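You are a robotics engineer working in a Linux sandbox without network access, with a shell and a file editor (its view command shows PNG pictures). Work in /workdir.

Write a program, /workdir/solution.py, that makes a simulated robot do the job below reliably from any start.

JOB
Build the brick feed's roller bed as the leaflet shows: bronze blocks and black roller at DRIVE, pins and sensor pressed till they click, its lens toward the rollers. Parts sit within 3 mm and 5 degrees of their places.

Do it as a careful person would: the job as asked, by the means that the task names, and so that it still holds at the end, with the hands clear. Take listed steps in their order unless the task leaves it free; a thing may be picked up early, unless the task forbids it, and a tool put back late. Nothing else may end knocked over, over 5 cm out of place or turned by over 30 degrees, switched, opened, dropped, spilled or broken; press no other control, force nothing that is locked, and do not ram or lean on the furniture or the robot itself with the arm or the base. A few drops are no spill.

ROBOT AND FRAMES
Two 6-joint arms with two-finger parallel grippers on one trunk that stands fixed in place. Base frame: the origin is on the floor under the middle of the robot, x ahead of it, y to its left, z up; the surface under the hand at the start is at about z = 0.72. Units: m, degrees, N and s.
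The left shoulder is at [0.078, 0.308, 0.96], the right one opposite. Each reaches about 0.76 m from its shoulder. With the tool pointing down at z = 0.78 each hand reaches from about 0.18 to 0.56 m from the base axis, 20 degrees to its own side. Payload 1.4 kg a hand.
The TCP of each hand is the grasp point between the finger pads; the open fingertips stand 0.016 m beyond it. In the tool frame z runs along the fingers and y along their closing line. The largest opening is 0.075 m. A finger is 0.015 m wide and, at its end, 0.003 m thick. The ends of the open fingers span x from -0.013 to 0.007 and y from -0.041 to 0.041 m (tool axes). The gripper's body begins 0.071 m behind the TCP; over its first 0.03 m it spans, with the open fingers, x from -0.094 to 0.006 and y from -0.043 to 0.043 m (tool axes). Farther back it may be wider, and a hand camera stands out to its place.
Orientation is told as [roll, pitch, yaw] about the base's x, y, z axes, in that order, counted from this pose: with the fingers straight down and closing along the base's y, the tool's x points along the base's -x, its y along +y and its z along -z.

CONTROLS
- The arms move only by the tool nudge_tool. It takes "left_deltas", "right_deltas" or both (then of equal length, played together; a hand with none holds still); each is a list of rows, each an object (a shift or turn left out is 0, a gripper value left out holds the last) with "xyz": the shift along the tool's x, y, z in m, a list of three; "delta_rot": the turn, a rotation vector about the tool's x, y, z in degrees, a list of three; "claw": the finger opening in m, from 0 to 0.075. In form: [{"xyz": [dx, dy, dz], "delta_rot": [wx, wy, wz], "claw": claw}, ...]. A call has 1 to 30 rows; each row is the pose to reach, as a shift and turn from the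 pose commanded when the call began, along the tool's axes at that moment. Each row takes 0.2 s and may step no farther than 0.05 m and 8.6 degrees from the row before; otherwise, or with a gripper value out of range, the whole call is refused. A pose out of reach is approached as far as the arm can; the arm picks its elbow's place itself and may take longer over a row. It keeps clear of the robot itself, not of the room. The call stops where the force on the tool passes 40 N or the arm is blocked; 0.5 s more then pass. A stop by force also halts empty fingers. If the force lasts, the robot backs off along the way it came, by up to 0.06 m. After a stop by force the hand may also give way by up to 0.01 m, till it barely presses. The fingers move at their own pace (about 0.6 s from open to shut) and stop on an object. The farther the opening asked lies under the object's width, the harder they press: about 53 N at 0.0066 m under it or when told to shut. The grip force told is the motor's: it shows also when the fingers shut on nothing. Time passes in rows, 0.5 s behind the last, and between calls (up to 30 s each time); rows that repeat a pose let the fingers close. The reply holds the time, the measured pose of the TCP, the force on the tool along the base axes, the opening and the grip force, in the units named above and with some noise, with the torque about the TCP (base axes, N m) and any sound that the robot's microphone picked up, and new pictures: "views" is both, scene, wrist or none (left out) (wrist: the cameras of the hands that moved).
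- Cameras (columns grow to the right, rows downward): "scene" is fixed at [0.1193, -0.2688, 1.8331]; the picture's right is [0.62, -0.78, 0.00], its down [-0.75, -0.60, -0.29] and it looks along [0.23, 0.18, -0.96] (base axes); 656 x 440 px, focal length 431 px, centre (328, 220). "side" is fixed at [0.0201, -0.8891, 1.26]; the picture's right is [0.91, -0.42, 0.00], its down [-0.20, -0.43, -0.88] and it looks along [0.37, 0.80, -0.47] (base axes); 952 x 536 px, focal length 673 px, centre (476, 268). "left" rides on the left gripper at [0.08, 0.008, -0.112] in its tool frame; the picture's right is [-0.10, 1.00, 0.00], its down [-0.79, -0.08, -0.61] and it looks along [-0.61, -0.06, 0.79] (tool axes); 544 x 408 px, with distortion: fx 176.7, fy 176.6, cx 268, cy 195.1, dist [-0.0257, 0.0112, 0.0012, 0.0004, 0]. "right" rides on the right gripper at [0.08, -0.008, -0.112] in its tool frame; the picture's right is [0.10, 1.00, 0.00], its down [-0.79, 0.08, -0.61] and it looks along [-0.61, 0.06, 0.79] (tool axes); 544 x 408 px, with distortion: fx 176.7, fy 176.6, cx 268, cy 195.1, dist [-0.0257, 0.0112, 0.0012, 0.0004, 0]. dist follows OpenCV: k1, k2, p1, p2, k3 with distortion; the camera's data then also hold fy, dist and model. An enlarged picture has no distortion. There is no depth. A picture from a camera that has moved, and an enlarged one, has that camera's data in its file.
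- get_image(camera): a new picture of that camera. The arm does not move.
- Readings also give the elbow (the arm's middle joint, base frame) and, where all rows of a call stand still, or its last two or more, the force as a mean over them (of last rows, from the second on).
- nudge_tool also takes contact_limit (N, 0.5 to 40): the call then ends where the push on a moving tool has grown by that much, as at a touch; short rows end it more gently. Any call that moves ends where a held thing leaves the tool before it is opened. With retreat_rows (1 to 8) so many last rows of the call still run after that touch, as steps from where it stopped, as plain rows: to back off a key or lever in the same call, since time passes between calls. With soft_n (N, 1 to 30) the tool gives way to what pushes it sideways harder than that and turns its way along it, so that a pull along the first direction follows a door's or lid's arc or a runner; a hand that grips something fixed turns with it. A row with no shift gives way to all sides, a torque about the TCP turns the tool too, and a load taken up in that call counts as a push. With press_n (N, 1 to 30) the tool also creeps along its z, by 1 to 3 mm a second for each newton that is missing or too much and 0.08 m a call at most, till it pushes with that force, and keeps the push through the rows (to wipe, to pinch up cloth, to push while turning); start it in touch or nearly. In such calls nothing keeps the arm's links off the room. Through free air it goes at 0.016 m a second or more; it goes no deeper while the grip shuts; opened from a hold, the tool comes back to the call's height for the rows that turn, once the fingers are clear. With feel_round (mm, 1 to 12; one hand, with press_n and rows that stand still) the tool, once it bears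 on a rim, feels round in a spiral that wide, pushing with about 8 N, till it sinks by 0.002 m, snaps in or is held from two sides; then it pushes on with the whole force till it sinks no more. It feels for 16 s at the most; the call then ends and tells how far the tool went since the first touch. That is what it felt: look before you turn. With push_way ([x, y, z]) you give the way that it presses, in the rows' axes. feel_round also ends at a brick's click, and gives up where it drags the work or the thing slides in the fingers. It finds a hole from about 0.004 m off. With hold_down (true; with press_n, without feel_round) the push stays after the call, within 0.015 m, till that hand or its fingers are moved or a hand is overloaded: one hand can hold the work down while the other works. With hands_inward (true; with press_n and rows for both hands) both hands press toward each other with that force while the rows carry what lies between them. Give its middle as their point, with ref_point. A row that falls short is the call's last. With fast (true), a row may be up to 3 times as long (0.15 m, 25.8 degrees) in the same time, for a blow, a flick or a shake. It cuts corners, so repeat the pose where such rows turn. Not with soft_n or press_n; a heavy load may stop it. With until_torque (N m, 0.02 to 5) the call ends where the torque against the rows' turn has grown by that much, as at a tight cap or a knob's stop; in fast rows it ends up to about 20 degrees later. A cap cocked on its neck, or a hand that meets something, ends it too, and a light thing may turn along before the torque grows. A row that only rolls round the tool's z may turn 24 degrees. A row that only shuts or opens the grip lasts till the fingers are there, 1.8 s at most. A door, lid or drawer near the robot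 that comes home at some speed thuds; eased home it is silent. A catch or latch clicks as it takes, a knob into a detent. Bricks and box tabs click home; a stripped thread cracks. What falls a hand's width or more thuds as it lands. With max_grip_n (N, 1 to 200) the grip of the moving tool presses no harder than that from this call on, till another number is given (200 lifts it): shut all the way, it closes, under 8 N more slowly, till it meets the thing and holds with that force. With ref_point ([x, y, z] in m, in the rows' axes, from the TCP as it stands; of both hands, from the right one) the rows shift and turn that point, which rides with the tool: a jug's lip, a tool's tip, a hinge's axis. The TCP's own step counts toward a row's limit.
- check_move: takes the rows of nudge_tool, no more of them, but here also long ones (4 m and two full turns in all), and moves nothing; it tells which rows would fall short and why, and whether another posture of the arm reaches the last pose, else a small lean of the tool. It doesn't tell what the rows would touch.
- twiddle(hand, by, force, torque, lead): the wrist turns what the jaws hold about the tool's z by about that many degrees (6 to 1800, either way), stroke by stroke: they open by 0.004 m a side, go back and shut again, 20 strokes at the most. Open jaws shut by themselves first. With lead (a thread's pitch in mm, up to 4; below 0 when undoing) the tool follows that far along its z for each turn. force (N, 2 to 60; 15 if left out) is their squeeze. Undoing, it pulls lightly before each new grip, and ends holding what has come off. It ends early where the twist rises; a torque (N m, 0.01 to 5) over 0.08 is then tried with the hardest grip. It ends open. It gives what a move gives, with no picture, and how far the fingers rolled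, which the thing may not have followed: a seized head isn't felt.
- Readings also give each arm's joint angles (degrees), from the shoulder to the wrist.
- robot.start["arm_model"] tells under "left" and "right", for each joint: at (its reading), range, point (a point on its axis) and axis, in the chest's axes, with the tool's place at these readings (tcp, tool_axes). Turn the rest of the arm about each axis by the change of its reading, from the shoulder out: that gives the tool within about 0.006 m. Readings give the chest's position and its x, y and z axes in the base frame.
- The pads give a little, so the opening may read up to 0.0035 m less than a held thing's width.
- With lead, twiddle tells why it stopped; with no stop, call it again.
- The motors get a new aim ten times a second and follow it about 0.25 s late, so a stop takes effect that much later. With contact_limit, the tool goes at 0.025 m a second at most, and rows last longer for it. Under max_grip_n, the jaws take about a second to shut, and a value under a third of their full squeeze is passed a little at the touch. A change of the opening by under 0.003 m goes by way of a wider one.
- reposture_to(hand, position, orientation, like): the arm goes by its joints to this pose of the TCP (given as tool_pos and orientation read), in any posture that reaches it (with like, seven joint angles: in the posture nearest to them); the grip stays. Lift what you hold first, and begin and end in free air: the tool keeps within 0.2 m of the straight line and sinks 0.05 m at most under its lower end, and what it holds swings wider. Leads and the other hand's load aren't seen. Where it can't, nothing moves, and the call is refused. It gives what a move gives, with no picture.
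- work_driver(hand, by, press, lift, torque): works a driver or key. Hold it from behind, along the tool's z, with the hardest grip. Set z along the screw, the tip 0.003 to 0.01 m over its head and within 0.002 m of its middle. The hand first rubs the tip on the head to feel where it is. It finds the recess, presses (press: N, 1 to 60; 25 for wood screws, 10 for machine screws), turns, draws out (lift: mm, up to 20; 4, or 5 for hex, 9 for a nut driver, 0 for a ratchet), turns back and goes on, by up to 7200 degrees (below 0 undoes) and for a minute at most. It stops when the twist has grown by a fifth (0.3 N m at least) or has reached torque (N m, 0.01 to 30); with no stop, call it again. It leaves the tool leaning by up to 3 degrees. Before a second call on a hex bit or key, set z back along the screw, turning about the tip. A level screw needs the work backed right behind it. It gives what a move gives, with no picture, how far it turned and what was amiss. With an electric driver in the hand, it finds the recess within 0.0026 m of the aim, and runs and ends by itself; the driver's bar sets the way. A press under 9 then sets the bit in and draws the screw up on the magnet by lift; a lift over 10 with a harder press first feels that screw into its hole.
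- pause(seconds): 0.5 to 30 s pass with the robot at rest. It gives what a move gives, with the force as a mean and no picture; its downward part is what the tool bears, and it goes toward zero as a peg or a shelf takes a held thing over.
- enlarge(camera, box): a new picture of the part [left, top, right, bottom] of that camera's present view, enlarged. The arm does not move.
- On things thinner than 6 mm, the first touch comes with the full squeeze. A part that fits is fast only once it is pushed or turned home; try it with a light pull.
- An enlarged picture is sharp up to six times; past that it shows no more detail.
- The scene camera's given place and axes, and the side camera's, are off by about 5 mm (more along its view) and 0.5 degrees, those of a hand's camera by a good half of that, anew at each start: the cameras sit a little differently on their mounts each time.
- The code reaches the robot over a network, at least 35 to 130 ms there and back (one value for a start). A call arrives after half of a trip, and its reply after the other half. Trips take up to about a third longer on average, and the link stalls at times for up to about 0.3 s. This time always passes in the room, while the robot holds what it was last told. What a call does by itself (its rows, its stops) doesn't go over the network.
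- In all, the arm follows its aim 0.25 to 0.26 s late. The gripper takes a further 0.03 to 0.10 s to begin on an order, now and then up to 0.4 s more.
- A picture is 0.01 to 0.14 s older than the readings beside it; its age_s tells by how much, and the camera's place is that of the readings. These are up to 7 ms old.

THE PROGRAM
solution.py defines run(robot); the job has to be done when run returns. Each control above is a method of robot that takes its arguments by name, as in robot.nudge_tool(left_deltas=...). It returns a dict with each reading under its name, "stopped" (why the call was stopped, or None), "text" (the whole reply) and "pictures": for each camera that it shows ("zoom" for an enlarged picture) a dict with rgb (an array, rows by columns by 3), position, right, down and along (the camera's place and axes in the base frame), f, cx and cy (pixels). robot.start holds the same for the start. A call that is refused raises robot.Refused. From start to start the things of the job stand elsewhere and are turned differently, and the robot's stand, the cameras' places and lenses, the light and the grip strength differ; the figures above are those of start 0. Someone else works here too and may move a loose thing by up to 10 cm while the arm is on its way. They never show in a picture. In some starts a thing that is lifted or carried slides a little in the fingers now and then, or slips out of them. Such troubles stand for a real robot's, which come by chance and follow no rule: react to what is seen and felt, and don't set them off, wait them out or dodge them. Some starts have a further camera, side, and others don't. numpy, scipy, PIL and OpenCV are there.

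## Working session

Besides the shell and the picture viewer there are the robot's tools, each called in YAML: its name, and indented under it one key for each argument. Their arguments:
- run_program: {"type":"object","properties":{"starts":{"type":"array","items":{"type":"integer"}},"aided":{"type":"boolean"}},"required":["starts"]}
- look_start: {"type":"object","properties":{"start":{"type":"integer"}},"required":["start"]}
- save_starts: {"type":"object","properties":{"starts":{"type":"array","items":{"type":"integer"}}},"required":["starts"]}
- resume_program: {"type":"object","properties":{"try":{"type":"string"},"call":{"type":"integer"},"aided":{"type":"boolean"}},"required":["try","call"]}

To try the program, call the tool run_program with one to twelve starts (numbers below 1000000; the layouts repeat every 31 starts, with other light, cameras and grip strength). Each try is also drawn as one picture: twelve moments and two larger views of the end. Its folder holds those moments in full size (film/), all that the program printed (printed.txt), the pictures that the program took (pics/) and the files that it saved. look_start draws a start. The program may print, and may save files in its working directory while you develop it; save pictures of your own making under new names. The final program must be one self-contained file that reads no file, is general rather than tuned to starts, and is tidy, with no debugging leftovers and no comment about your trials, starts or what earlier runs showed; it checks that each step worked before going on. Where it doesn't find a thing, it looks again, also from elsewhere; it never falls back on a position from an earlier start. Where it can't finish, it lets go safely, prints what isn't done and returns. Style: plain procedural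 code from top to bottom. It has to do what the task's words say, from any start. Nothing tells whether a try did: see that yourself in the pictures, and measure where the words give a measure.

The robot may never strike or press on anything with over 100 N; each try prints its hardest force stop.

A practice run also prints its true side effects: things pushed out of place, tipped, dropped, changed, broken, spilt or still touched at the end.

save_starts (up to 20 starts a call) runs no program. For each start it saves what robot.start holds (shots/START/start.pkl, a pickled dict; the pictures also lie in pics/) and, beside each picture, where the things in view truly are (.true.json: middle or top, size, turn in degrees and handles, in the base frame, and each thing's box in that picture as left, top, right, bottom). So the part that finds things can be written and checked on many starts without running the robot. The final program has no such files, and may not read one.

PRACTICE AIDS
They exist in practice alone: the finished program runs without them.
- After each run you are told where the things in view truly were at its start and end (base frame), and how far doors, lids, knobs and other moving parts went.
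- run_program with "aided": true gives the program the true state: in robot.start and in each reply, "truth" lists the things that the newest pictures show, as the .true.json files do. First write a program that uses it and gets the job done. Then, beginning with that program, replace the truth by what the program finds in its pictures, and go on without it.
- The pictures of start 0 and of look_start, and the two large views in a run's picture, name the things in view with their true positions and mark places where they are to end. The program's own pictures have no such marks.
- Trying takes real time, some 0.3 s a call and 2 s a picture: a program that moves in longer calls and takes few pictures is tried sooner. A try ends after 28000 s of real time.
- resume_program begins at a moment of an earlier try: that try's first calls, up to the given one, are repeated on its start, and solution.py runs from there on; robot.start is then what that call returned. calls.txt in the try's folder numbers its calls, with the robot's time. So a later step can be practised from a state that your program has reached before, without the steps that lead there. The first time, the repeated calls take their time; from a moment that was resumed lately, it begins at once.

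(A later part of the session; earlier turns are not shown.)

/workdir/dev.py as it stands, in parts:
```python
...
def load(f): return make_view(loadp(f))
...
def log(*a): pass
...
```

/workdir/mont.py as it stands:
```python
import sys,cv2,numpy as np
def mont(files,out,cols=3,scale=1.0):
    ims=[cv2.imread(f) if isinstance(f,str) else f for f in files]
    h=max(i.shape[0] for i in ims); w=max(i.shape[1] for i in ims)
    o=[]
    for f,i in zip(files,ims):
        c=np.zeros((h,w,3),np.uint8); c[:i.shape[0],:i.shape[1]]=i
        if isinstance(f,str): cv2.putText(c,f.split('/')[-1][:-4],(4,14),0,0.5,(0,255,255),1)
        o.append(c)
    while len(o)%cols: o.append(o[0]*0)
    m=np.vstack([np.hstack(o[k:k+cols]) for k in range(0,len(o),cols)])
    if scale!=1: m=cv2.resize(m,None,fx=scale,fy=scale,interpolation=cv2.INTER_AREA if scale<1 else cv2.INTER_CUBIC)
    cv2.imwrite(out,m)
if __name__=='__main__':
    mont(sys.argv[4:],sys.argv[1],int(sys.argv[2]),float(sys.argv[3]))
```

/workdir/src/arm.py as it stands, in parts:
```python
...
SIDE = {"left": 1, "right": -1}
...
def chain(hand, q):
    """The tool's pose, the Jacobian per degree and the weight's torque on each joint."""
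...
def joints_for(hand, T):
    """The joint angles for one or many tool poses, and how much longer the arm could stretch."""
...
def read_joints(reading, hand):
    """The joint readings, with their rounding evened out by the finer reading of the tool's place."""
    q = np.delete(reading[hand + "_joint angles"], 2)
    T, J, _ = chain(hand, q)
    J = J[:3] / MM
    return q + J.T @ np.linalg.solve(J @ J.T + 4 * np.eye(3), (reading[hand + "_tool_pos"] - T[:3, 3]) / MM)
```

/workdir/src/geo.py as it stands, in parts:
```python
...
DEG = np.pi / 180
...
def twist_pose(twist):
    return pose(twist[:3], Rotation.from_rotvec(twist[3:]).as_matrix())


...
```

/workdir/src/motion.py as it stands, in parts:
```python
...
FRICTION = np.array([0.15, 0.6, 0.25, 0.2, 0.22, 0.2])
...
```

```bash
cd /workdir; cat > j2.py <<'E'
exec(open('dev.py').read())
np.set_printoptions(precision=2,formatter={'float':lambda v:'%6.2f'%v})
rows=[]
for run in sorted(glob.glob('runs/015_*')):
    RAW=pickle.load(open(f'{run}/raw.pkl','rb'))[0]; prev={}
    for i,(n,name,k,r,st) in enumerate(RAW[:-1]):
        h=k.get('hand') or ('left' if 'left_deltas' in k else 'right')
        q=read_joints(r,h); aim=RAW[i+1][4][h][0]; aim0=st[h][0] if h in st else None
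        if name=='nudge_tool' and h in prev and not r['stopped'] and aim0 is not None:
            D=k[h+'_deltas']; back=chain(h,aim0)[0]
            path=np.array([aim0]+[joints_for(h,back@twist_pose(np.r_[d['xyz'],np.array(d['delta_rot'])*DEG]))[0] for d in D])
            rows.append(dict(run=run,n=n,h=h,q0=prev[h][0],t0=prev[h][1],t=r['time'],q=q,path=path,w=chain(h,q)[2],T=chain(h,q)[0],F=np.array(r[h+'_force']),width=r[h+'_width'],k={a:b for a,b in k.items() if 'deltas' not in a}))
        prev={g:(read_joints(r,g),r['time']) for g in SIDE}
pickle.dump(rows,open('/tmp/rows.pkl','wb')); print(len(rows))
still=[r for r in rows if np.abs(r['path']-r['path'][0]).max()<0.01 and 'max_grip_n' in r['k'] and r['k']['max_grip_n']==200]
d=np.array([r['q']-r['q0'] for r in still]); print(len(d),'creep rms',d.std(0))
# the other hand at rest
E
python j2.py
```

```text
3535
151 creep rms [  0.06   0.12   0.32   0.38   0.10   0.10]
```

```bash
cd /workdir; cat > j3.py <<'E'
exec(open('dev.py').read())
from scipy.optimize import least_squares
np.set_printoptions(precision=2,formatter={'float':lambda v:'%6.2f'%v})
rows=pickle.load(open('/tmp/rows.pkl','rb'))
bad=set()
for run in sorted(glob.glob('runs/015_*')):
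    for l in open(run+'/log.txt'):
        w=l.split()
        if len(w)>1 and w[1] in('push','press','set','grasp','in') and (w[1]!='in' or w[2]=='at'): bad|={(run,int(w[0])+d) for d in (-1,0,1,2) if w[1] in('press','set','in') or d==0 or (w[1]=='grasp' and d>=0)}
rows=[r for r in rows if (r['run'],r['n']) not in bad and not r['k']]
pickle.dump(rows,open('/tmp/free.pkl','wb'))
print(len(rows))
for j in range(6):
    print('joint',j)
    for key in sorted({(r['run'],r['h']) for r in rows}):
        R=[r for r in rows if (r['run'],r['h'])==key]
        X=[];y=[]
        for r in R:
            p=r['path'][:,j]; d=np.diff(p); 
            # last monotone run
            nz=np.flatnonzero(np.abs(d)>1e-3)
            if not len(nz): continue
            s=np.sign(d[nz[-1]]); k=nz[-1]
            while k>0 and d[k-1]*s>-1e-3: k-=1
            if (k==0 and (r['q'][j]-r['q0'][j])*s>0.25) or abs(p[-1]-p[k])>3:
                X.append([1,r['w'][j],s,s*abs(r['w'][j]),d[nz[-1]]]); y.append(p[-1]-r['q'][j])
        X=np.array(X);y=np.array(y); c=np.linalg.lstsq(X,y,rcond=None)[0]
        if j in(1,2,3) or key[0].endswith('t1'): print('  ',key[0][-7:],key[1][0],len(y),c,'res %.2f'%np.std(y-X@c),'w %.1f..%.1f'%(X[:,1].min(),X[:,1].max()))
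E
python j3.py
```

```text
1791
joint 0
   _start1 l 57 [ -0.09  -0.00   0.17   0.00  -0.03] res 0.20 w 0.0..0.0
   _start1 r 48 [ -0.14   0.00   0.15   0.00  -0.04] res 0.21 w 0.0..0.0
joint 1
   _start1 l 120 [  0.23  -0.04   0.09   0.07   0.01] res 0.24 w 5.1..13.3
   _start1 r 96 [  0.96  -0.14  -0.08   0.06   0.57] res 1.23 w 5.5..12.2
   start14 l 78 [  0.25  -0.05  -0.04   0.08   0.11] res 0.33 w 5.4..12.8
   start14 r 63 [  0.74  -0.11   0.35   0.03   0.20] res 0.41 w 5.2..12.3
   start16 l 42 [  0.01  -0.02  -0.33   0.11   0.05] res 0.18 w 5.5..13.3
   start16 r 137 [ -0.14  -0.02  -0.18   0.10   0.12] res 0.31 w 5.2..12.2
   _start3 l 68 [  0.01  -0.02   0.19   0.05   0.05] res 0.27 w 5.3..12.8
   _start3 r 114 [  0.69  -0.10  -0.26   0.10   0.16] res 0.40 w 5.6..12.3
   _start6 l 71 [  0.14  -0.03   0.17   0.05   0.08] res 0.22 w 5.0..13.0
   _start6 r 55 [  0.31  -0.08   0.47   0.05   0.00] res 0.39 w 5.5..12.1
   _start9 l 87 [ -0.35   0.03   0.37   0.04   0.06] res 0.25 w 4.7..13.0
   _start9 r 46 [  1.44  -0.18  -0.24   0.07   0.36] res 0.38 w 5.0..12.3
joint 2
   _start1 l 132 [ -0.55   0.10   0.87  -0.15   0.17] res 0.61 w 2.4..5.8
   _start1 r 98 [  1.40  -0.32   0.13   0.03  -0.03] res 0.49 w 2.7..5.3
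   start14 l 73 [ -0.07  -0.02   0.39  -0.08   0.17] res 0.39 w 2.1..5.6
   start14 r 74 [  0.32  -0.11   0.61  -0.12   0.14] res 0.58 w 1.7..5.3
   start16 l 33 [  0.09  -0.05  -0.11   0.10   0.04] res 0.39 w 3.4..5.7
   start16 r 133 [  0.25  -0.08   0.22   0.00   0.07] res 0.39 w 2.3..5.4
   _start3 l 68 [ -2.33   0.45   3.11  -0.56  -0.18] res 0.48 w 2.6..5.4
   _start3 r 106 [  0.05  -0.02   0.26   0.00   0.06] res 0.46 w 3.2..5.5
   _start6 l 55 [ -0.08  -0.01   0.17   0.01   0.11] res 0.29 w 2.2..5.6
   _start6 r 53 [  0.55  -0.21  -0.02   0.06   0.01] res 0.39 w 3.3..5.4
   _start9 l 77 [  0.22  -0.16   0.61  -0.12   0.26] res 0.53 w 2.0..5.5
   _start9 r 46 [  1.50  -0.38   0.08   0.05  -0.06] res 0.33 w 3.2..5.3
joint 3
   _start1 l 144 [ -0.03  -0.15   0.11   0.02   0.05] res 0.49 w -0.7..1.3
   _start1 r 113 [ -0.25  -0.10   0.10   0.37   0.08] res 1.10 w -0.6..1.3
   start14 l 85 [ -0.09  -0.14   0.15  -0.12   0.05] res 0.38 w -0.7..1.2
   start14 r 85 [ -0.21  -0.25  -0.06   0.49   0.00] res 0.55 w -0.4..0.9
   start16 l 41 [  0.05   0.02   0.12   0.31  -0.01] res 0.29 w -0.3..1.3
   start16 r 161 [ -0.15  -0.02   0.10   0.10   0.05] res 0.38 w -0.8..1.3
   _start3 l 79 [  0.02  -0.20   0.17   0.11   0.04] res 0.41 w -0.2..1.1
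   _start3 r 135 [ -0.28  -0.27  -0.04   0.21   0.05] res 0.54 w -0.5..1.5
   _start6 l 75 [  0.07  -0.23   0.16   0.22  -0.00] res 0.40 w -0.6..1.2
   _start6 r 71 [ -0.19  -0.41  -0.08   0.51   0.02] res 0.57 w -0.1..1.1
   _start9 l 104 [  0.10   0.03   0.22   0.04   0.02] res 0.37 w -0.5..1.2
   _start9 r 55 [ -0.02  -0.85   0.05   0.75   0.03] res 0.45 w -0.2..0.8
joint 4
   _start1 l 60 [ -0.02  -0.56   0.35  -0.01  -0.00] res 0.17 w -0.3..0.4
   _start1 r 45 [  0.01  -0.20  -0.06   1.53   0.34] res 0.77 w -0.4..0.3
joint 5
   _start1 l 69 [ -0.04  -2.29   0.19   0.89   0.05] res 0.16 w -0.0..0.0
   _start1 r 50 [ -0.04  -9.49   0.24 -11.56   0.03] res 0.24 w -0.0..0.0
```

```bash
cd /workdir; cat > j4.py <<'E'
exec(open('dev.py').read())
from scipy.optimize import least_squares
np.set_printoptions(precision=2,formatter={'float':lambda v:'%6.2f'%v})
rows=pickle.load(open('/tmp/free.pkl','rb'))
def sim(r,d,f):
    q=r['q0'].copy()
    for a in r['path'][1:]: q=np.clip(q,a-d-f,a-d+f)
    return q
for key in sorted({(r['run'],r['h']) for r in rows})[:6]:
    R=[r for r in rows if (r['run'],r['h'])==key and r['q'][2]>25]
    def res(p):
        out=[]
        for r in R:
            w=r['w']; d=p[:6]+p[6:12]*w*[0,1,1,1,0,0]; f=np.abs(p[12:18])+np.abs(p[18:24])*np.abs(w)*[0,1,1,1,0,0]
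            out.append(sim(r,d,f)-r['q'])
        return np.array(out)
    p=least_squares(lambda p:np.r_[res(p).ravel(),0.3*p[6:12],.3*p[18:]],np.r_[np.zeros(12),FRICTION*.5,np.full(6,.03)],loss='soft_l1',f_scale=.2,diff_step=None,max_nfev=20).x
    e=res(p); C=np.array([chain(key[1],r['q'])[1][:3]@x for r,x in zip(R,e)])*1000
    small=np.array([np.abs(r['path'][-1]-r['path'][0]).max()<3 for r in R])
    print(key[0][-7:],key[1],len(R),'d',p[:6],p[7:10],'f',abs(p[12:18]),abs(p[19:22])); print('    res',e.std(0),'cart',C.std(0),'small',small.sum(),e[small].std(0),C[small].std(0),'corr23 %.2f corr12 %.2f'%(np.corrcoef(e[:,2],e[:,3])[0,1],np.corrcoef(e[:,1],e[:,2])[0,1]))
E
OMP_NUM_THREADS=1 python j4.py
```

```text
_start1 left 211 d [ -0.08   0.26  -0.37   0.00  -0.06  -0.04] [ -0.04   0.06  -0.21] f [  0.19   0.24   0.37   0.22   0.46   0.31] [  0.06   0.01   0.03]
    res [  0.15   0.23   0.52   0.46   0.17   0.16] cart [  1.67   1.20   2.49] small 81 [  0.10   0.15   0.41   0.39   0.15   0.13] [  1.47   1.02   2.36] corr23 -0.78 corr12 -0.37
_start1 right 162 d [ -0.14   0.49   1.04  -0.09   0.10  -0.04] [ -0.10  -0.24  -0.05] f [  0.19   0.53   0.01   0.23   0.49   0.32] [  0.04   0.08   0.26]
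    res [  0.17   0.99   0.45   0.94   0.50   0.18] cart [  2.46   1.88   8.27] small 66 [  0.09   0.24   0.40   0.37   0.18   0.16] [  2.36   1.82   3.66] corr23 -0.37 corr12 0.42
start14 left 122 d [  0.07   0.02  -0.02  -0.04   0.00   0.08] [ -0.02  -0.01  -0.10] f [  0.21   0.27   0.24   0.23   0.44   0.34] [  0.07   0.00   0.00]
    res [  0.11   0.23   0.38   0.36   0.21   0.14] cart [  1.38   1.03   1.88] small 47 [  0.09   0.15   0.40   0.37   0.17   0.12] [  1.12   0.91   1.36] corr23 -0.60 corr12 -0.40
start14 right 113 d [ -0.01   0.23   0.08  -0.13  -0.09  -0.04] [ -0.06  -0.04  -0.23] f [  0.19   0.31   0.28   0.15   0.37   0.30] [  0.07   0.00   0.11]
    res [  0.08   0.38   0.56   0.52   0.25   0.13] cart [  2.23   1.71   4.10] small 52 [  0.05   0.30   0.60   0.52   0.27   0.12] [  2.23   1.51   3.74] corr23 -0.50 corr12 -0.27
start16 left 75 d [ -0.00  -0.28   0.14   0.12  -0.05   0.04] [  0.01  -0.06  -0.09] f [  0.25   0.25   0.13   0.29   0.46   0.30] [  0.07   0.07   0.09]
    res [  0.10   0.22   0.31   0.26   0.17   0.14] cart [  0.88   1.01   1.74] small 27 [  0.07   0.17   0.27   0.21   0.14   0.11] [  0.91   0.65   1.71] corr23 -0.63 corr12 -0.47
start16 right 238 d [  0.05   0.00   0.01  -0.08  -0.02   0.03] [ -0.04  -0.02  -0.04] f [  0.21   0.00   0.19   0.26   0.41   0.28] [  0.10   0.03   0.08]
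    res [  0.13   0.30   0.34   0.34   0.17   0.16] cart [  1.79   1.17   2.56] small 97 [  0.10   0.27   0.26   0.33   0.17   0.15] [  1.62   1.00   2.12] corr23 -0.53 corr12 -0.17
```

```bash
cd /workdir; cat > j5.py <<'E'
exec(open('dev.py').read())
from scipy.optimize import least_squares
np.set_printoptions(precision=2,formatter={'float':lambda v:'%6.2f'%v})
rows=pickle.load(open('/tmp/free.pkl','rb'))
for r in rows: r['J']=chain(r['h'],r['q'])[1][:3]*1000
def sim(r,d,f):
    q=r['q0'].copy()
    for a in r['path'][1:]: q=np.clip(q,a-d-f,a-d+f)
    return q
keys=sorted({(r['run'],r['h']) for r in rows})
def go(f0,f1,g,d1=0,only=None):
    E=[];C=[]
    for key in only or keys:
        d=np.zeros(6)
        for r in (r for r in rows if (r['run'],r['h'])==key):
            f=f0+f1*np.abs(r['w']); dd=d+d1*r['w']; p=sim(r,dd,f); e=p-r['q']
            if np.abs(r['path'][-1]-r['path'][0]).max()<6 and r['q'][2]>25: E.append(e); C.append(r['J']@e)
            lag=r['path'][-1]-r['q']
            edge=np.abs(np.abs(r['path'][-1]-dd-p)-f)<1e-6
            moved=np.abs(r['q']-r['q0'])>0.1
            d=d+g*np.where(edge&moved,e,np.clip(dd,lag-f,lag+f)-dd)
    return np.array(E),np.array(C)
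Z=np.zeros(6)
def show(tag,*a,**k):
    E,C=go(*a,**k); print(tag,np.sqrt((E**2).mean(0)),np.sqrt((C**2).mean(0)),np.median(np.abs(C),0))
show('old',FRICTION,Z,.5)
f0=np.array([.2,.25,.3,.23,.42,.3]); f1=np.array([0,.065,0,0,0,0])
for g in (0,.1,.2,.35,.5,.8): show('new %.2f'%g,f0,f1,g)
for s in (.7,.85,1.15): show('scale %.2f'%s,f0*s,f1*s,.3)
show('d1',f0,f1,.3,np.array([0,-.03,-.03,-.1,0,0]))
for key in keys:
    best=[min((np.abs(go(f0*s,f1*s,.3,only=[key])[0][:,j]).mean(),s) for s in (.5,.7,.85,1,1.15,1.3,1.6))[1] for j in range(6)]
    print(key[0][-7:],key[1],best)
E
OMP_NUM_THREADS=1 python j5.py
```

```text
old [  0.10   0.41   0.38   0.48   0.26   0.15] [  1.56   1.09   3.46] [  0.82   0.61   1.26]
new 0.00 [  0.11   0.52   0.44   0.62   0.26   0.14] [  3.10   1.85   5.42] [  1.40   0.85   2.18]
new 0.10 [  0.10   0.42   0.38   0.52   0.25   0.14] [  2.02   1.32   3.89] [  0.95   0.68   1.29]
new 0.20 [  0.10   0.39   0.37   0.49   0.24   0.14] [  1.85   1.22   3.64] [  0.91   0.65   1.21]
new 0.35 [  0.10   0.38   0.37   0.48   0.25   0.15] [  1.71   1.17   3.51] [  0.83   0.61   1.14]
new 0.50 [  0.10   0.38   0.38   0.48   0.25   0.15] [  1.64   1.14   3.47] [  0.76   0.61   1.07]
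new 0.80 [  0.10   0.39   0.40   0.50   0.26   0.17] [  1.63   1.16   3.57] [  0.75   0.59   1.07]
scale 0.70 [  0.10   0.41   0.38   0.49   0.25   0.14] [  1.76   1.20   3.59] [  0.87   0.65   1.44]
scale 0.85 [  0.09   0.38   0.37   0.48   0.25   0.14] [  1.73   1.18   3.44] [  0.83   0.63   1.17]
scale 1.15 [  0.10   0.40   0.37   0.48   0.25   0.15] [  1.80   1.20   3.81] [  0.91   0.64   1.38]
d1 [  0.10   0.38   0.37   0.48   0.24   0.15] [  1.72   1.16   3.50] [  0.84   0.62   1.13]
_start1 left [0.7, 0.85, 1.3, 0.85, 1, 1]
_start1 right [0.7, 0.85, 1.3, 1.3, 1.3, 0.85]
start14 left [0.85, 1, 0.5, 0.85, 0.85, 1]
start14 right [0.85, 1, 1, 1.15, 0.85, 1]
start16 left [1.15, 1, 1, 1.3, 1.15, 1]
start16 right [0.85, 1, 1.15, 1, 0.85, 0.7]
_start3 left [1.3, 0.85, 1.3, 1.6, 1, 0.85]
_start3 right [0.85, 1, 1.15, 0.5, 1, 0.7]
_start6 left [1, 0.85, 1.6, 1.6, 1, 0.7]
_start6 right [1, 1, 1.3, 1.6, 0.7, 0.5]
_start9 left [0.85, 0.85, 1, 1.15, 1.15, 1]
_start9 right [1.3, 0.85, 1, 1.6, 0.7, 1]
```

```bash
cd /workdir; cat > j6.py <<'E'
src=open('j5.py').read(); exec(src[:src.index('def go(')])
f0=np.array([.2,.25,.3,.23,.42,.3])*.95; f1=np.array([0,.062,0,0,0,0]); out=[]
for key in keys:
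    d=np.zeros(6)
    for r in (r for r in rows if (r['run'],r['h'])==key):
        f=f0+f1*np.abs(r['w']); p=sim(r,d,f); e=p-r['q']; lag=r['path'][-1]-r['q']
        if np.abs(r['path'][-1]-r['path'][0]).max()<6: out.append((np.linalg.norm(r['J']@e),key[0][-7:],key[1][0],r['n'],r['J']@e,r['q'].round(),e,len(r['path']),r['F']))
        edge=np.abs(np.abs(r['path'][-1]-d-p)-f)<1e-6; moved=np.abs(r['q']-r['q0'])>0.1
        d=d+.5*np.where(edge&moved,e,np.clip(d,lag-f,lag+f)-d)
out.sort(key=lambda o:-o[0]); print(len(out),np.percentile([o[0] for o in out],[50,75,90,95]))
np.set_printoptions(formatter={'float':lambda v:'%5.1f'%v})
for o in out[:32]: print(*o[1:])
E
OMP_NUM_THREADS=1 python j6.py
```

```text
1121 [  1.68   2.71   4.64   6.48]
_start1 r 1027 [  5.1   0.1  45.0] [ 44.0  41.0 105.0   9.0  87.0 -70.0] [  0.8  -6.1  -0.9   5.7   3.4   0.5] 12 [  0.0  -0.4   0.7]
_start1 r 1013 [ -1.6   0.1 -41.6] [ 45.0  37.0 103.0  15.0  89.0 -69.0] [ -0.8   5.6   0.6  -4.6  -2.8  -0.7] 7 [-14.5  -8.1  27.2]
_start1 r 1021 [ -1.3   2.7 -26.0] [ 46.0  38.0 104.0  13.0  92.0 -69.0] [ -0.8   3.4   0.3  -3.2  -3.5  -0.9] 7 [-17.1  -9.3  31.4]
_start6 r 460 [ -9.3  -7.4 -18.4] [ 35.0  58.0  61.0  20.0 104.0  29.0] [ -0.0   1.1   0.4   2.1   0.1   0.0] 9 [ -1.0  -1.9  -0.2]
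_start3 r 525 [ -7.8  -5.2 -17.4] [ 40.0  50.0  69.0  25.0 110.0  33.0] [  0.0   1.2   0.7   0.9  -0.2   0.1] 9 [  1.0   0.3  -1.6]
_start1 r 523 [ -7.6  -5.0 -16.6] [ 39.0  64.0  44.0  41.0  98.0  43.0] [  0.1   1.0   0.9   0.8   0.0  -0.1] 9 [  0.0   1.3  -1.2]
_start9 r 277 [ -7.3  -7.5 -15.3] [ 40.0  65.0  45.0  39.0 102.0  36.0] [ -0.1   0.9   0.7   1.3   0.0  -0.1] 8 [ -0.4   0.5  -1.0]
_start6 r 530 [ -9.3  -5.0 -13.6] [ 16.0  42.0  88.0  12.0  93.0  12.0] [ -0.1   0.7   0.8   1.1   0.5   0.1] 9 [  0.1   0.2  -0.8]
start14 r 328 [ -5.5  -6.5 -14.7] [ 40.0  57.0  59.0  28.0 101.0  40.0] [ -0.1   1.1   0.1   1.4   0.2  -0.2] 9 [ -0.1   1.7   0.1]
_start9 r 405 [ -9.1  -5.2 -13.1] [ 39.0  56.0  64.0  30.0 110.0  31.0] [  0.0   0.8   0.5   1.5  -0.4  -0.0] 9 [  0.8   0.8  -0.4]
_start6 r 625 [ -8.8  -2.9 -13.9] [ 26.0  51.0  70.0  26.0 105.0  17.0] [  0.1   1.1   0.2   1.4   0.0  -0.0] 9 [  0.4   0.6  -0.4]
_start1 r 675 [ -7.1  -4.7 -14.1] [ 40.0  54.0  67.0  28.0 113.0  37.0] [  0.0   0.9   0.6   0.8  -0.3  -0.0] 9 [ -0.4  -0.4  -1.2]
_start6 l 330 [ -2.8   2.6 -14.7] [ 35.0  78.0  21.0  37.0 116.0  25.0] [ -0.1   1.1   0.4   0.1  -0.1  -0.1] 9 [  0.7   0.0  -0.6]
start16 r 390 [ -7.9  -2.8 -12.7] [ 22.0  46.0  73.0  38.0  97.0  19.0] [  0.1   1.2   0.2   1.1   0.1   0.1] 9 [ -0.4  -1.2  -0.1]
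_start3 r 578 [ -3.0  -1.5 -14.3] [ 23.0  57.0  61.0  41.0  73.0  26.0] [  0.0   1.5   0.2  -0.4   0.2   0.2] 5 [ -1.7  -0.7  -3.1]
_start1 r 631 [ -4.1  -2.8 -12.4] [ 39.0  58.0  58.0  38.0 108.0  37.0] [  0.0   0.9   0.7  -0.2  -0.1  -0.1] 6 [  3.0   1.8  -3.1]
_start6 r 447 [  6.3   3.5  10.5] [ 36.0  60.0  59.0  26.0 104.0  29.0] [  0.0  -0.7  -0.2  -1.1   0.3  -0.1] 4 [  1.0   0.2  -1.8]
_start9 r 355 [ -5.9  -4.1 -10.0] [ 31.0  54.0  63.0  40.0 102.0  26.0] [ -0.0   0.9   0.1   1.0   0.0  -0.0] 9 [  0.3  -0.4   0.2]
_start1 r 539 [  5.6   3.4   9.0] [ 24.0  52.0  68.0  45.0  96.0  26.0] [  0.0  -0.6  -0.9   0.0  -0.2  -0.1] 4 [ -3.6  -1.2  -3.0]
_start3 l 393 [ -2.9   2.2 -10.6] [ 37.0  73.0  35.0  40.0 114.0  28.0] [  0.0   0.4   1.2  -0.7   0.1  -0.2] 4 [ -0.6   1.6  -0.1]
_start9 r 264 [  5.8   3.7   8.3] [ 40.0  67.0  44.0  43.0 101.0  37.0] [ -0.0  -0.7  -0.0  -1.2   0.2  -0.1] 4 [ -1.5  -2.1  -3.1]
_start3 r 542 [  4.5   1.9   9.6] [ 27.0  55.0  64.0  40.0  85.0  28.0] [ -0.1  -0.8  -0.5  -0.1  -0.1  -0.0] 4 [  2.0   1.0  -2.6]
start14 r 316 [  4.9   3.5   8.9] [ 41.0  61.0  55.0  33.0 102.0  40.0] [  0.0  -0.8   0.1  -1.1   0.3  -0.0] 4 [ -0.4   0.9  -1.9]
start14 r 515 [  1.7  -1.2  10.5] [ 13.0  73.0  37.0  54.0  41.0 -70.0] [  0.0  -0.4  -1.8   2.1   0.8   0.0] 4 [ -0.4  -1.6  -0.4]
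_start9 r 324 [ -5.4  -4.0  -8.2] [ 21.0  45.0  82.0  28.0  90.0  20.0] [ -0.2   0.8   0.0   1.0  -0.1  -0.2] 8 [  0.1   0.3  -0.3]
start14 r 514 [ -2.9  -0.5 -10.1] [ 13.0  73.0  34.0  57.0  41.0 -71.0] [  0.0   0.3   1.6  -1.1   0.0   0.2] 3 [ -2.5   0.5  -1.1]
start14 r 400 [  4.1   2.2   9.2] [ 24.0  53.0  66.0  46.0  94.0  22.0] [  0.1  -1.1   0.1  -0.6   0.1  -0.1] 4 [ -1.1  -1.8  -2.2]
_start3 r 482 [  5.2   2.5   8.3] [ 40.0  54.0  68.0  28.0 110.0  34.0] [ -0.1  -0.9   0.5  -1.5   0.2  -0.1] 4 [  0.4  -0.6  -1.8]
_start1 r 584 [ -5.6  -3.3  -7.8] [ 32.0  50.0  70.0  34.0 104.0  32.0] [ -0.1   0.6   0.3   0.9  -0.2   0.0] 9 [ -0.2  -0.1  -0.7]
start14 r 385 [ -4.3  -3.3  -8.3] [ 33.0  65.0  41.0  53.0  91.0  33.0] [ -0.0   0.1   1.3  -0.2   0.0  -0.2] 9 [ -2.8  -0.8  -0.7]
_start6 r 475 [  4.4   2.4   7.9] [ 19.0  51.0  71.0  33.0 100.0  10.0] [  0.2  -0.8  -0.0  -0.7   0.3   0.2] 4 [  0.4   0.2  -1.1]
_start9 r 585 [ -5.3  -4.3  -6.2] [ 37.0  43.0 110.0  -6.0  77.0 -19.0] [ -0.0   0.5   0.1   1.1  -0.0   0.0] 3 [  0.5  -0.6   2.1]
```

```bash
cd /workdir; seg(){ awk -v a=$2 -v b=$3 '$1>=a && $1<=b' runs/015_start$1/log.txt | grep -v "  see\|checkpoint" | cut -c1-${4:-130}; }; seg 1 587 677; echo; seg 9 280 326
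```

```text
589 TAKE right 0.29 lean 26.95 cant -9.97 open 52.40 q [ -1.7  65.2  57.8  45.   63.7 -89.3]
595 grasp miss [-0.3  0.8 -1.3  0.   0.2  0.2]
596   > nudge_tool r {'max_grip_n': 50} F [ 0.3 -0.3  1.3] w 35.30 g 54.10  
598 in hand [ 0.5  1.5 -0.4  0.2  0.8 -0.3]
598 PUT right 0.07 [ 0. 30. 47. 20. -0. -0.] q [34.8 56.5 69.9 25.3 96.1 37.6]
604 in hand [-0.4  0.6 -0.4 -0.2 -0.   0.1]
605 hover [0. 0. 0.] [ 0.2  0.  30.3] F [ 0.1  1.2 -2. ] turn [ 0.1 -0.1  0.1]
606 push 22 [0. 0. 0.] -> [-0.8 -0.4 22.2] F [-0.1 -0.5 -0.9]
607 push 6.00 [ 0.  0. -1.] -> [ 0.3  0.4 17.7] F [-0.1  0.1  3.1]
608 push 6.00 [-0. -0. -3.] -> [ 0.4  1.1 15.2] F [-0.7 -1.3  4.5]
612 hover [2.3 0.  0. ] [ 2.5  0.1 30.8] F [ 0.5  1.1 -2.7] turn [-0.1  0.  -0.1]
613 push 22 [0. 0. 0.] -> [ 5.   1.5 27.9] F [-0.1 -0.6 -0.6]
614 push 23.50 [-0.6 -0.3 -0.3] -> [ 2.  -0.7 25.7] F [-1.  -0.9 -1.9]
615 push 6.00 [-0.4 -0.2 -1. ] -> [ 1.  -0.6 12.2] F [ 0.4 -1.  -1.4]
616 push 23.50 [ 1.1  0.5 -0.3] -> [ 4.9  1.2 23.1] F [ 0.1  1.3 -3.5]
617 push 6.00 [ 0.4  0.2 -3. ] -> [ 2.3 -1.   4.6] F [-0.3  0.1  1.6]
618 push 0 [-0. -0. -1.] -> [ 3.1 -1.7  4.7] F [-1.9 -1.2  1.5]
619 in hand [-0.3 -0.4  0.3  1.1  3.9  0.7]
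619 in at [ 2.7 -2.1  9. ]
619 PUT right 0.11 [ 0. 30. 47. 10. -0.  0.] q [ 38.7  60.1  62.4  32.4 108.   37. ]
624 in hand [ 0.9  0.3 -0.2 -0.  -0.1 -0. ]
626 hover [0. 0. 0.] [ 0.3 -0.5 29.7] F [-1.  -2.3 -1.4] turn [0.1 0.1 0. ]
627 push 22 [0. 0. 0.] -> [ 0.8  0.2 21.5] F [-0.6 -1.3 -0.4]
628 push 6.00 [-0. -0. -1.] -> [ 1.5  1.  16.9] F [0.9 0.2 2.5]
629 push 23.50 [-1.  -0.7 -0.3] -> [-1.5 -2.4 20.7] F [-0.9 -0.5 -3. ]
630 push 6.00 [-0.3 -0.2 -3. ] -> [-1.1 -1.4 14.6] F [-1.9 -1.   4.2]
635 hover [2.2 2.2 0. ] [ 2.6  1.7 31. ] F [-2.  -1.8 -3. ] turn [-0.  -0.  -0.1]
636 push 22 [0. 0. 0.] -> [ 7.   4.2 29.5] F [-1.9 -1.1  0.3]
637 push 23.50 [-0.6 -0.3 -0.3] -> [ 6.6  4.5 29.7] F [0.9 1.6 0.8]
638 push 6.00 [-0.4 -0.2 -1. ] -> [ 6.3  3.8 25.5] F [-2.6 -1.9  4.1]
639 push 23.50 [-1.1 -0.4 -0.3] -> [ 4.8  3.  26.9] F [-1.  -0.8 -0.7]
640 push 6.00 [-0.4 -0.1 -3. ] -> [ 4.   2.2 16.1] F [-0.6 -0.4  2.2]
642 hover [-2.2 -2.2  0. ] [-1.6 -2.8 28.6] F [ 0.7  1.5 -2.1] turn [-0.4 -0.2 -0.1]
643 push 22 [0. 0. 0.] -> [-1.  -2.5 25.1] F [ 1.4 -0.5 -2.3]
644 push 6.00 [-0.  0. -1.] -> [-0.4 -0.1 13.4] F [-0.4  0.3 -0.8]
645 push 23.50 [-0.8 -0.9 -0.3] -> [-0.5 -4.8 19.9] F [ 1.4 -0.3 -2.5]
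646 push 6.00 [-0.3 -0.3 -3. ] -> [-1.3 -3.5 12.1] F [ 1.  -0.9  2.3]
647 hover [-2.2  2.2  0. ] [-1.7  2.  32.1] F [ 3.2  3.7 -3.5] turn [-0.2 -0.  -0.1]
648 push 22 [0. 0. 0.] -> [-1.4  3.  25. ] F [ 0.9  0.6 -1.2]
649 push 6.00 [-0. -0. -1.] -> [-1.3  4.1 21.7] F [-1.7 -1.7  3. ]
650 push 23.50 [-0.5 -1.1 -0.3] -> [-2.  -2.  22.8] F [ 0.   0.9 -1.3]
651 push 6.00 [-0.2 -0.4 -3. ] -> [-2.8  1.9 14.9] F [-0.2  0.   3.7]
654 hover [ 2.2 -2.2  0. ] [ 1.5 -1.7 30.6] F [-1.7 -0.4 -2.1] turn [ 0.2  0.1 -0. ]
655 push 22 [0. 0. 0.] -> [ 5.3  0.5 30.6] F [ 1.2 -0.6 -1.8]
656 push 23.50 [-0.5 -0.5 -0.3] -> [-0.7 -5.5 22.1] F [-0.5  0.3 -2. ]
657 push 6.00 [-0.3 -0.3 -1. ] -> [ 2.  -2.8 16. ] F [-1.5 -0.2  2.8]
658 push 6.00 [ 0.  0. -3.] -> [ 2.8 -1.5  6.6] F [ 0.2 -0.9  1.7]
659 push 0 [-0. -0. -1.] -> [ 3.3 -1.2  6.8] F [-2.1 -1.3  1. ]
660 in hand [-0.3 -0.   0.8  0.8  5.7  0.2]
660 in at [ 3.  -1.2 14.2]
660 PUT right 0.21 [ 0. 30. 47. 10. -0.  0.] q [ 40.   57.   70.6  23.6 112.4  36.7]
665 in hand [-0.1  0.2 -0.3  0.4 -0.   0. ]
666 hover [0. 0. 0.] [ 0.3 -0.2 30.9] F [-1.2 -1.2 -2.1] turn [ 0.  -0.1  0.2]
667 push 22 [0. 0. 0.] -> [ 0.9  0.1 24.4] F [-0.4 -0.1 -1.3]
668 push 6.00 [-0. -0. -1.] -> [ 0.6 -1.1  9.8] F [-0.5 -0.6  0.4]
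669 push 23.50 [-0.6  1.1 -0.3] -> [ 0.2  5.8 19.7] F [ 1.4 -1.2 -2.5]
670 push 6.00 [-0.2  0.4 -3. ] -> [-0.6 -0.1  0.5] F [ 0.9 -0.2 -1.1]
671 push 0 [-0. -0. -1.] -> [ 0.5 -0.1 -0.2] F [0.3 0.7 0.9]
672 in hand [-0.3 -0.2  0.2  0.5  0.   0. ]
672 in at [ 0.1 -0.3 -0.1]
674   > nudge_tool r {'max_grip_n': 200} F [ 0.1 -0.7 -0.5] w 44.10 g 0.00  
677 seat [-1.  -0.7  0.3  0.  -0.2 -0.1]
677 gap 0.98 False
677 gap 0.98 False
677 BUILT steel roller
677 plan bar 0 0.17 [508.4 200.2 736.3]

282 TAKE right 0.09 lean 20.96 cant -0.02 open 52.40 q [ -0.3  48.4  90.6  42.4  67.5 -92.7]
287 grasp miss [0.1 0.1 0.3 0.1 0.1 0.1]
288   > nudge_tool r {'max_grip_n': 50} F [-1.1 -0.1  1.4] w 35.20 g 54.30  
290 in hand [-0.6  1.2 -0.9  0.1  0.4 -0.1]
290 PUT right 0.02 [  0. -90.  47.   0.   0.   0.] q [23.6 54.3 72.7 36.1 96.7 19.9]
295 in hand [ 0.1 -0.4 -0.6  0.9 -0.1 -0. ]
297 hover [0. 0. 0.] [-0.4 -0.7 28.5] F [-0.3  0.8 -2.9] turn [-0.2  0.1 -0. ]
298 push 22 [0. 0. 0.] -> [-0.2 -0.2 23.8] F [-0.4 -0.2 -1.5]
299 push 6.00 [ 0.  0. -1.] -> [-0.6  0.4 18.4] F [-1.8 -0.4  3.7]
300 push 6.00 [ 0. -0. -3.] -> [-0.2  0.3 16.4] F [-0.5  0.7  4.8]
302 hover [2.3 0.  0. ] [ 1.6  0.7 28.9] F [-0.7  0.3 -2.7] turn [-0.1  0.3  0.2]
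303 push 22 [0. 0. 0.] -> [ 3.1  0.9 24.6] F [-2.4 -0.7 -2.4]
304 push 6.00 [-0. -0. -1.] -> [ 3.   4.7 15.5] F [-2.2 -0.3  1.2]
305 push 23.50 [-0.2 -1.2 -0.3] -> [-0.2 -6.6 20.8] F [-1.5 -0.2 -2.7]
306 push 6.00 [-0.1 -0.4 -3. ] -> [ 0.3 -1.4  5.3] F [-0.2 -0.8  1.2]
307 push 0 [-0. -0. -1.] -> [ 0.3 -0.8  3.9] F [ 1.2  0.5 -1.8]
308 in hand [-0.8 -0.1  1.1  0.5  3.3  0.1]
308 in at [-0.6 -0.9  9. ]
308 PUT right 0.06 [  0. -90.  47.  10.  -0.   0.] q [21.6 49.4 83.8 23.6 90.  20.5]
313 in hand [ 0.7  0.  -0.7  0.3 -0.3 -0.1]
314 hover [0. 0. 0.] [-0.2  0.2 32.5] F [-2.3 -0.8 -1.1] turn [-0.3 -0.3  0. ]
315 push 22 [0. 0. 0.] -> [-1.9 -1.  21.6] F [-1.4  0.4 -2.5]
316 push 23.50 [ 0.6  0.3 -0.3] -> [ 2.4  2.  24.1] F [ 0.5  0.4 -2.3]
317 push 6.00 [ 0.3  0.2 -1. ] -> [ 5.   2.4 21.3] F [-1.8 -0.7  5.3]
318 push 23.50 [-1.1 -0.5 -0.3] -> [-0.8 -1.1 21.8] F [ 0.5 -0.9 -2.9]
319 push 6.00 [-0.4 -0.2 -3. ] -> [-1.5  0.3  1.1] F [ 1.8  0.9 -1.9]
320 push 0 [-0. -0. -1.] -> [-1.2  0.2 -0.4] F [-0.3  0.3 -0.3]
321 in hand [-0.1 -0.2  0.4 -0.  -1.1 -0.1]
321 in at [-1.3 -0.   1. ]
323   > nudge_tool r {'max_grip_n': 200} F [ 0.3  0.2 -0.4] w 44.40 g 0.00  
326 seat [-0.2  0.5 -0.7  0.  -0.6 -0.3]
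326 gap 1.53 False
326 gap 1.53 False
326 BUILT steel roller
326 plan steel roller 0 0.12 [ 550.4 -275.9  739.5]
```

```bash
cd /workdir; sed -n 296,301p runs/015_start9/calls.txt | cut -c1-150; cat > solution.py <<'E'
import cv2, numpy as np
def run(robot):
    for cam in ('right','scene','side'):
        try:
            r=robot.get_image(camera=cam)
        except robot.Refused: continue
        print(cam,[(t['name'],t['centre'],t.get('turn')) for t in r['truth'] if 'steel' in t['name']][:3])
        p=r['pictures'][cam]; cv2.imwrite(cam+'_full.png',p['rgb'][:,:,::-1])
    print([t for t in r['truth'] if 'steel' in t['name']])
    for k,b in enumerate(([170,60,370,210],[170,150,370,300],[170,240,370,390])):
        cv2.imwrite('z%d.png'%k,robot.enlarge(camera='right',box=b)['pictures']['zoom']['rgb'][:,:,::-1])
E
```

```text
296 588.0 s nudge_tool
297 589.0 s nudge_tool
298 591.0 s nudge_tool
299 593.0 s nudge_tool
300 595.0 s nudge_tool
301 596.5 s nudge_tool
```

resume_program:
  try: "015_start9"
  call: 299
  aided: true

```text
start 9: the program ran to its end; ended at 594 s after 6 calls; force stops 0; side effects: rb roller2 is still touched; picture: runs/016_start9/film.png
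truly, at the start (base frame, m): bronze bearing block middle [0.346, 0.271, 0.733], turned -79.0 degrees; bronze bearing block middle [0.302, 0.217, 0.733], turned -165.0 degrees; nylon bearing block middle [0.572, 0.36, 0.733], turned 46.0 degrees; nylon bearing block middle [0.486, 0.309, 0.733], turned -93.0 degrees; nylon bearing block middle [0.652, 0.256, 0.733], turned -121.0 degrees; nylon bearing block middle [0.554, 0.257, 0.733], turned -85.0 degrees; nylon bearing block middle [0.675, 0.346, 0.733], turned 85.0 degrees; nylon bearing block middle [0.559, 0.307, 0.733], turned -78.0 degrees; drive roller middle [0.41, -0.281, 0.74], turned 180.0 degrees; steel roller middle [0.477, -0.275, 0.74], turned 180.0 degrees; steel roller middle [0.543, -0.275, 0.74], turned 180.0 degrees; steel roller middle [0.61, -0.275, 0.74], turned 180.0 degrees; keeper bar middle [0.51, 0.205, 0.733], turned 0.0 degrees; keeper bar middle [0.51, 0.159, 0.733], turned 0.0 degrees; lock pin middle [0.294, 0.131, 0.728], turned 143.0 degrees; lock pin middle [0.278, 0.005, 0.728], turned 139.0 degrees
truly, at the end (base frame, m): bronze bearing block middle [0.59, 0.08, 0.763], turned -90.0 degrees; bronze bearing block middle [0.45, 0.08, 0.763], turned 90.0 degrees; nylon bearing block middle [0.45, -0.04, 0.763], turned -90.0 degrees; nylon bearing block middle [0.45, 0.02, 0.763], turned -90.0 degrees; nylon bearing block middle [0.59, -0.04, 0.763], turned -90.0 degrees; nylon bearing block middle [0.59, 0.02, 0.763], turned -90.0 degrees; nylon bearing block middle [0.59, -0.1, 0.763], turned 90.0 degrees; nylon bearing block middle [0.45, -0.1, 0.763], turned -90.0 degrees; drive roller middle [0.526, 0.08, 0.767], turned -90.0 degrees; steel roller middle [0.519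, -0.1, 0.787], turned 90.0 degrees; steel roller middle [0.543, -0.275, 0.74], turned 180.0 degrees; steel roller middle [0.61, -0.275, 0.74], turned 180.0 degrees; keeper bar middle [0.51, 0.205, 0.733], turned 0.0 degrees; keeper bar middle [0.51, 0.159, 0.733], turned 0.0 degrees; lock pin middle [0.294, 0.131, 0.728], turned 143.0 degrees; lock pin middle [0.278, 0.005, 0.728], turned 139.0 degrees
right [('steel roller', [0.519, -0.1, 0.787], None), ('steel roller', [0.543, -0.275, 0.74], None), ('steel roller', [0.61, -0.275, 0.74], None)]
scene [('steel roller', [0.519, -0.1, 0.787], None), ('steel roller', [0.543, -0.275, 0.74], None), ('steel roller', [0.61, -0.275, 0.74], None)]
side [('steel roller', [0.519, -0.1, 0.787], None), ('steel roller', [0.543, -0.275, 0.74], None), ('steel roller', [0.61, -0.275, 0.74], None)]
[{'name': 'steel roller', 'centre': [0.519, -0.1, 0.787], 'size': [0.036, 0.166, 0.036], 'yaw': 90.0, 'tilt': 9, 'foot_top_z': [0.764, 0.811]}, {'name': 'steel roller', 'centre': [0.543, -0.275, 0.74], 'size': [0.036, 0.166, 0.036], 'yaw': 180.0, 'tilt': 9, 'foot_top_z': [0.719, 0.761]}, {'name': 'steel roller', 'centre': [0.61, -0.275, 0.74], 'size': [0.036, 0.166, 0.036], 'yaw': 180.0, 'tilt': 9, 'foot_top_z': [0.719, 0.761]}]
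```

```bash
cd /workdir/runs/016_start9; ls; python ../../mont.py ../../pics/a.png 2 1 right_full.png z0.png z1.png z2.png
```

```text
calls.txt
film
film.png
pics
printed.txt
right_full.png
scene_full.png
side_full.png
solution.py
z0.png
z1.png
z2.png
```

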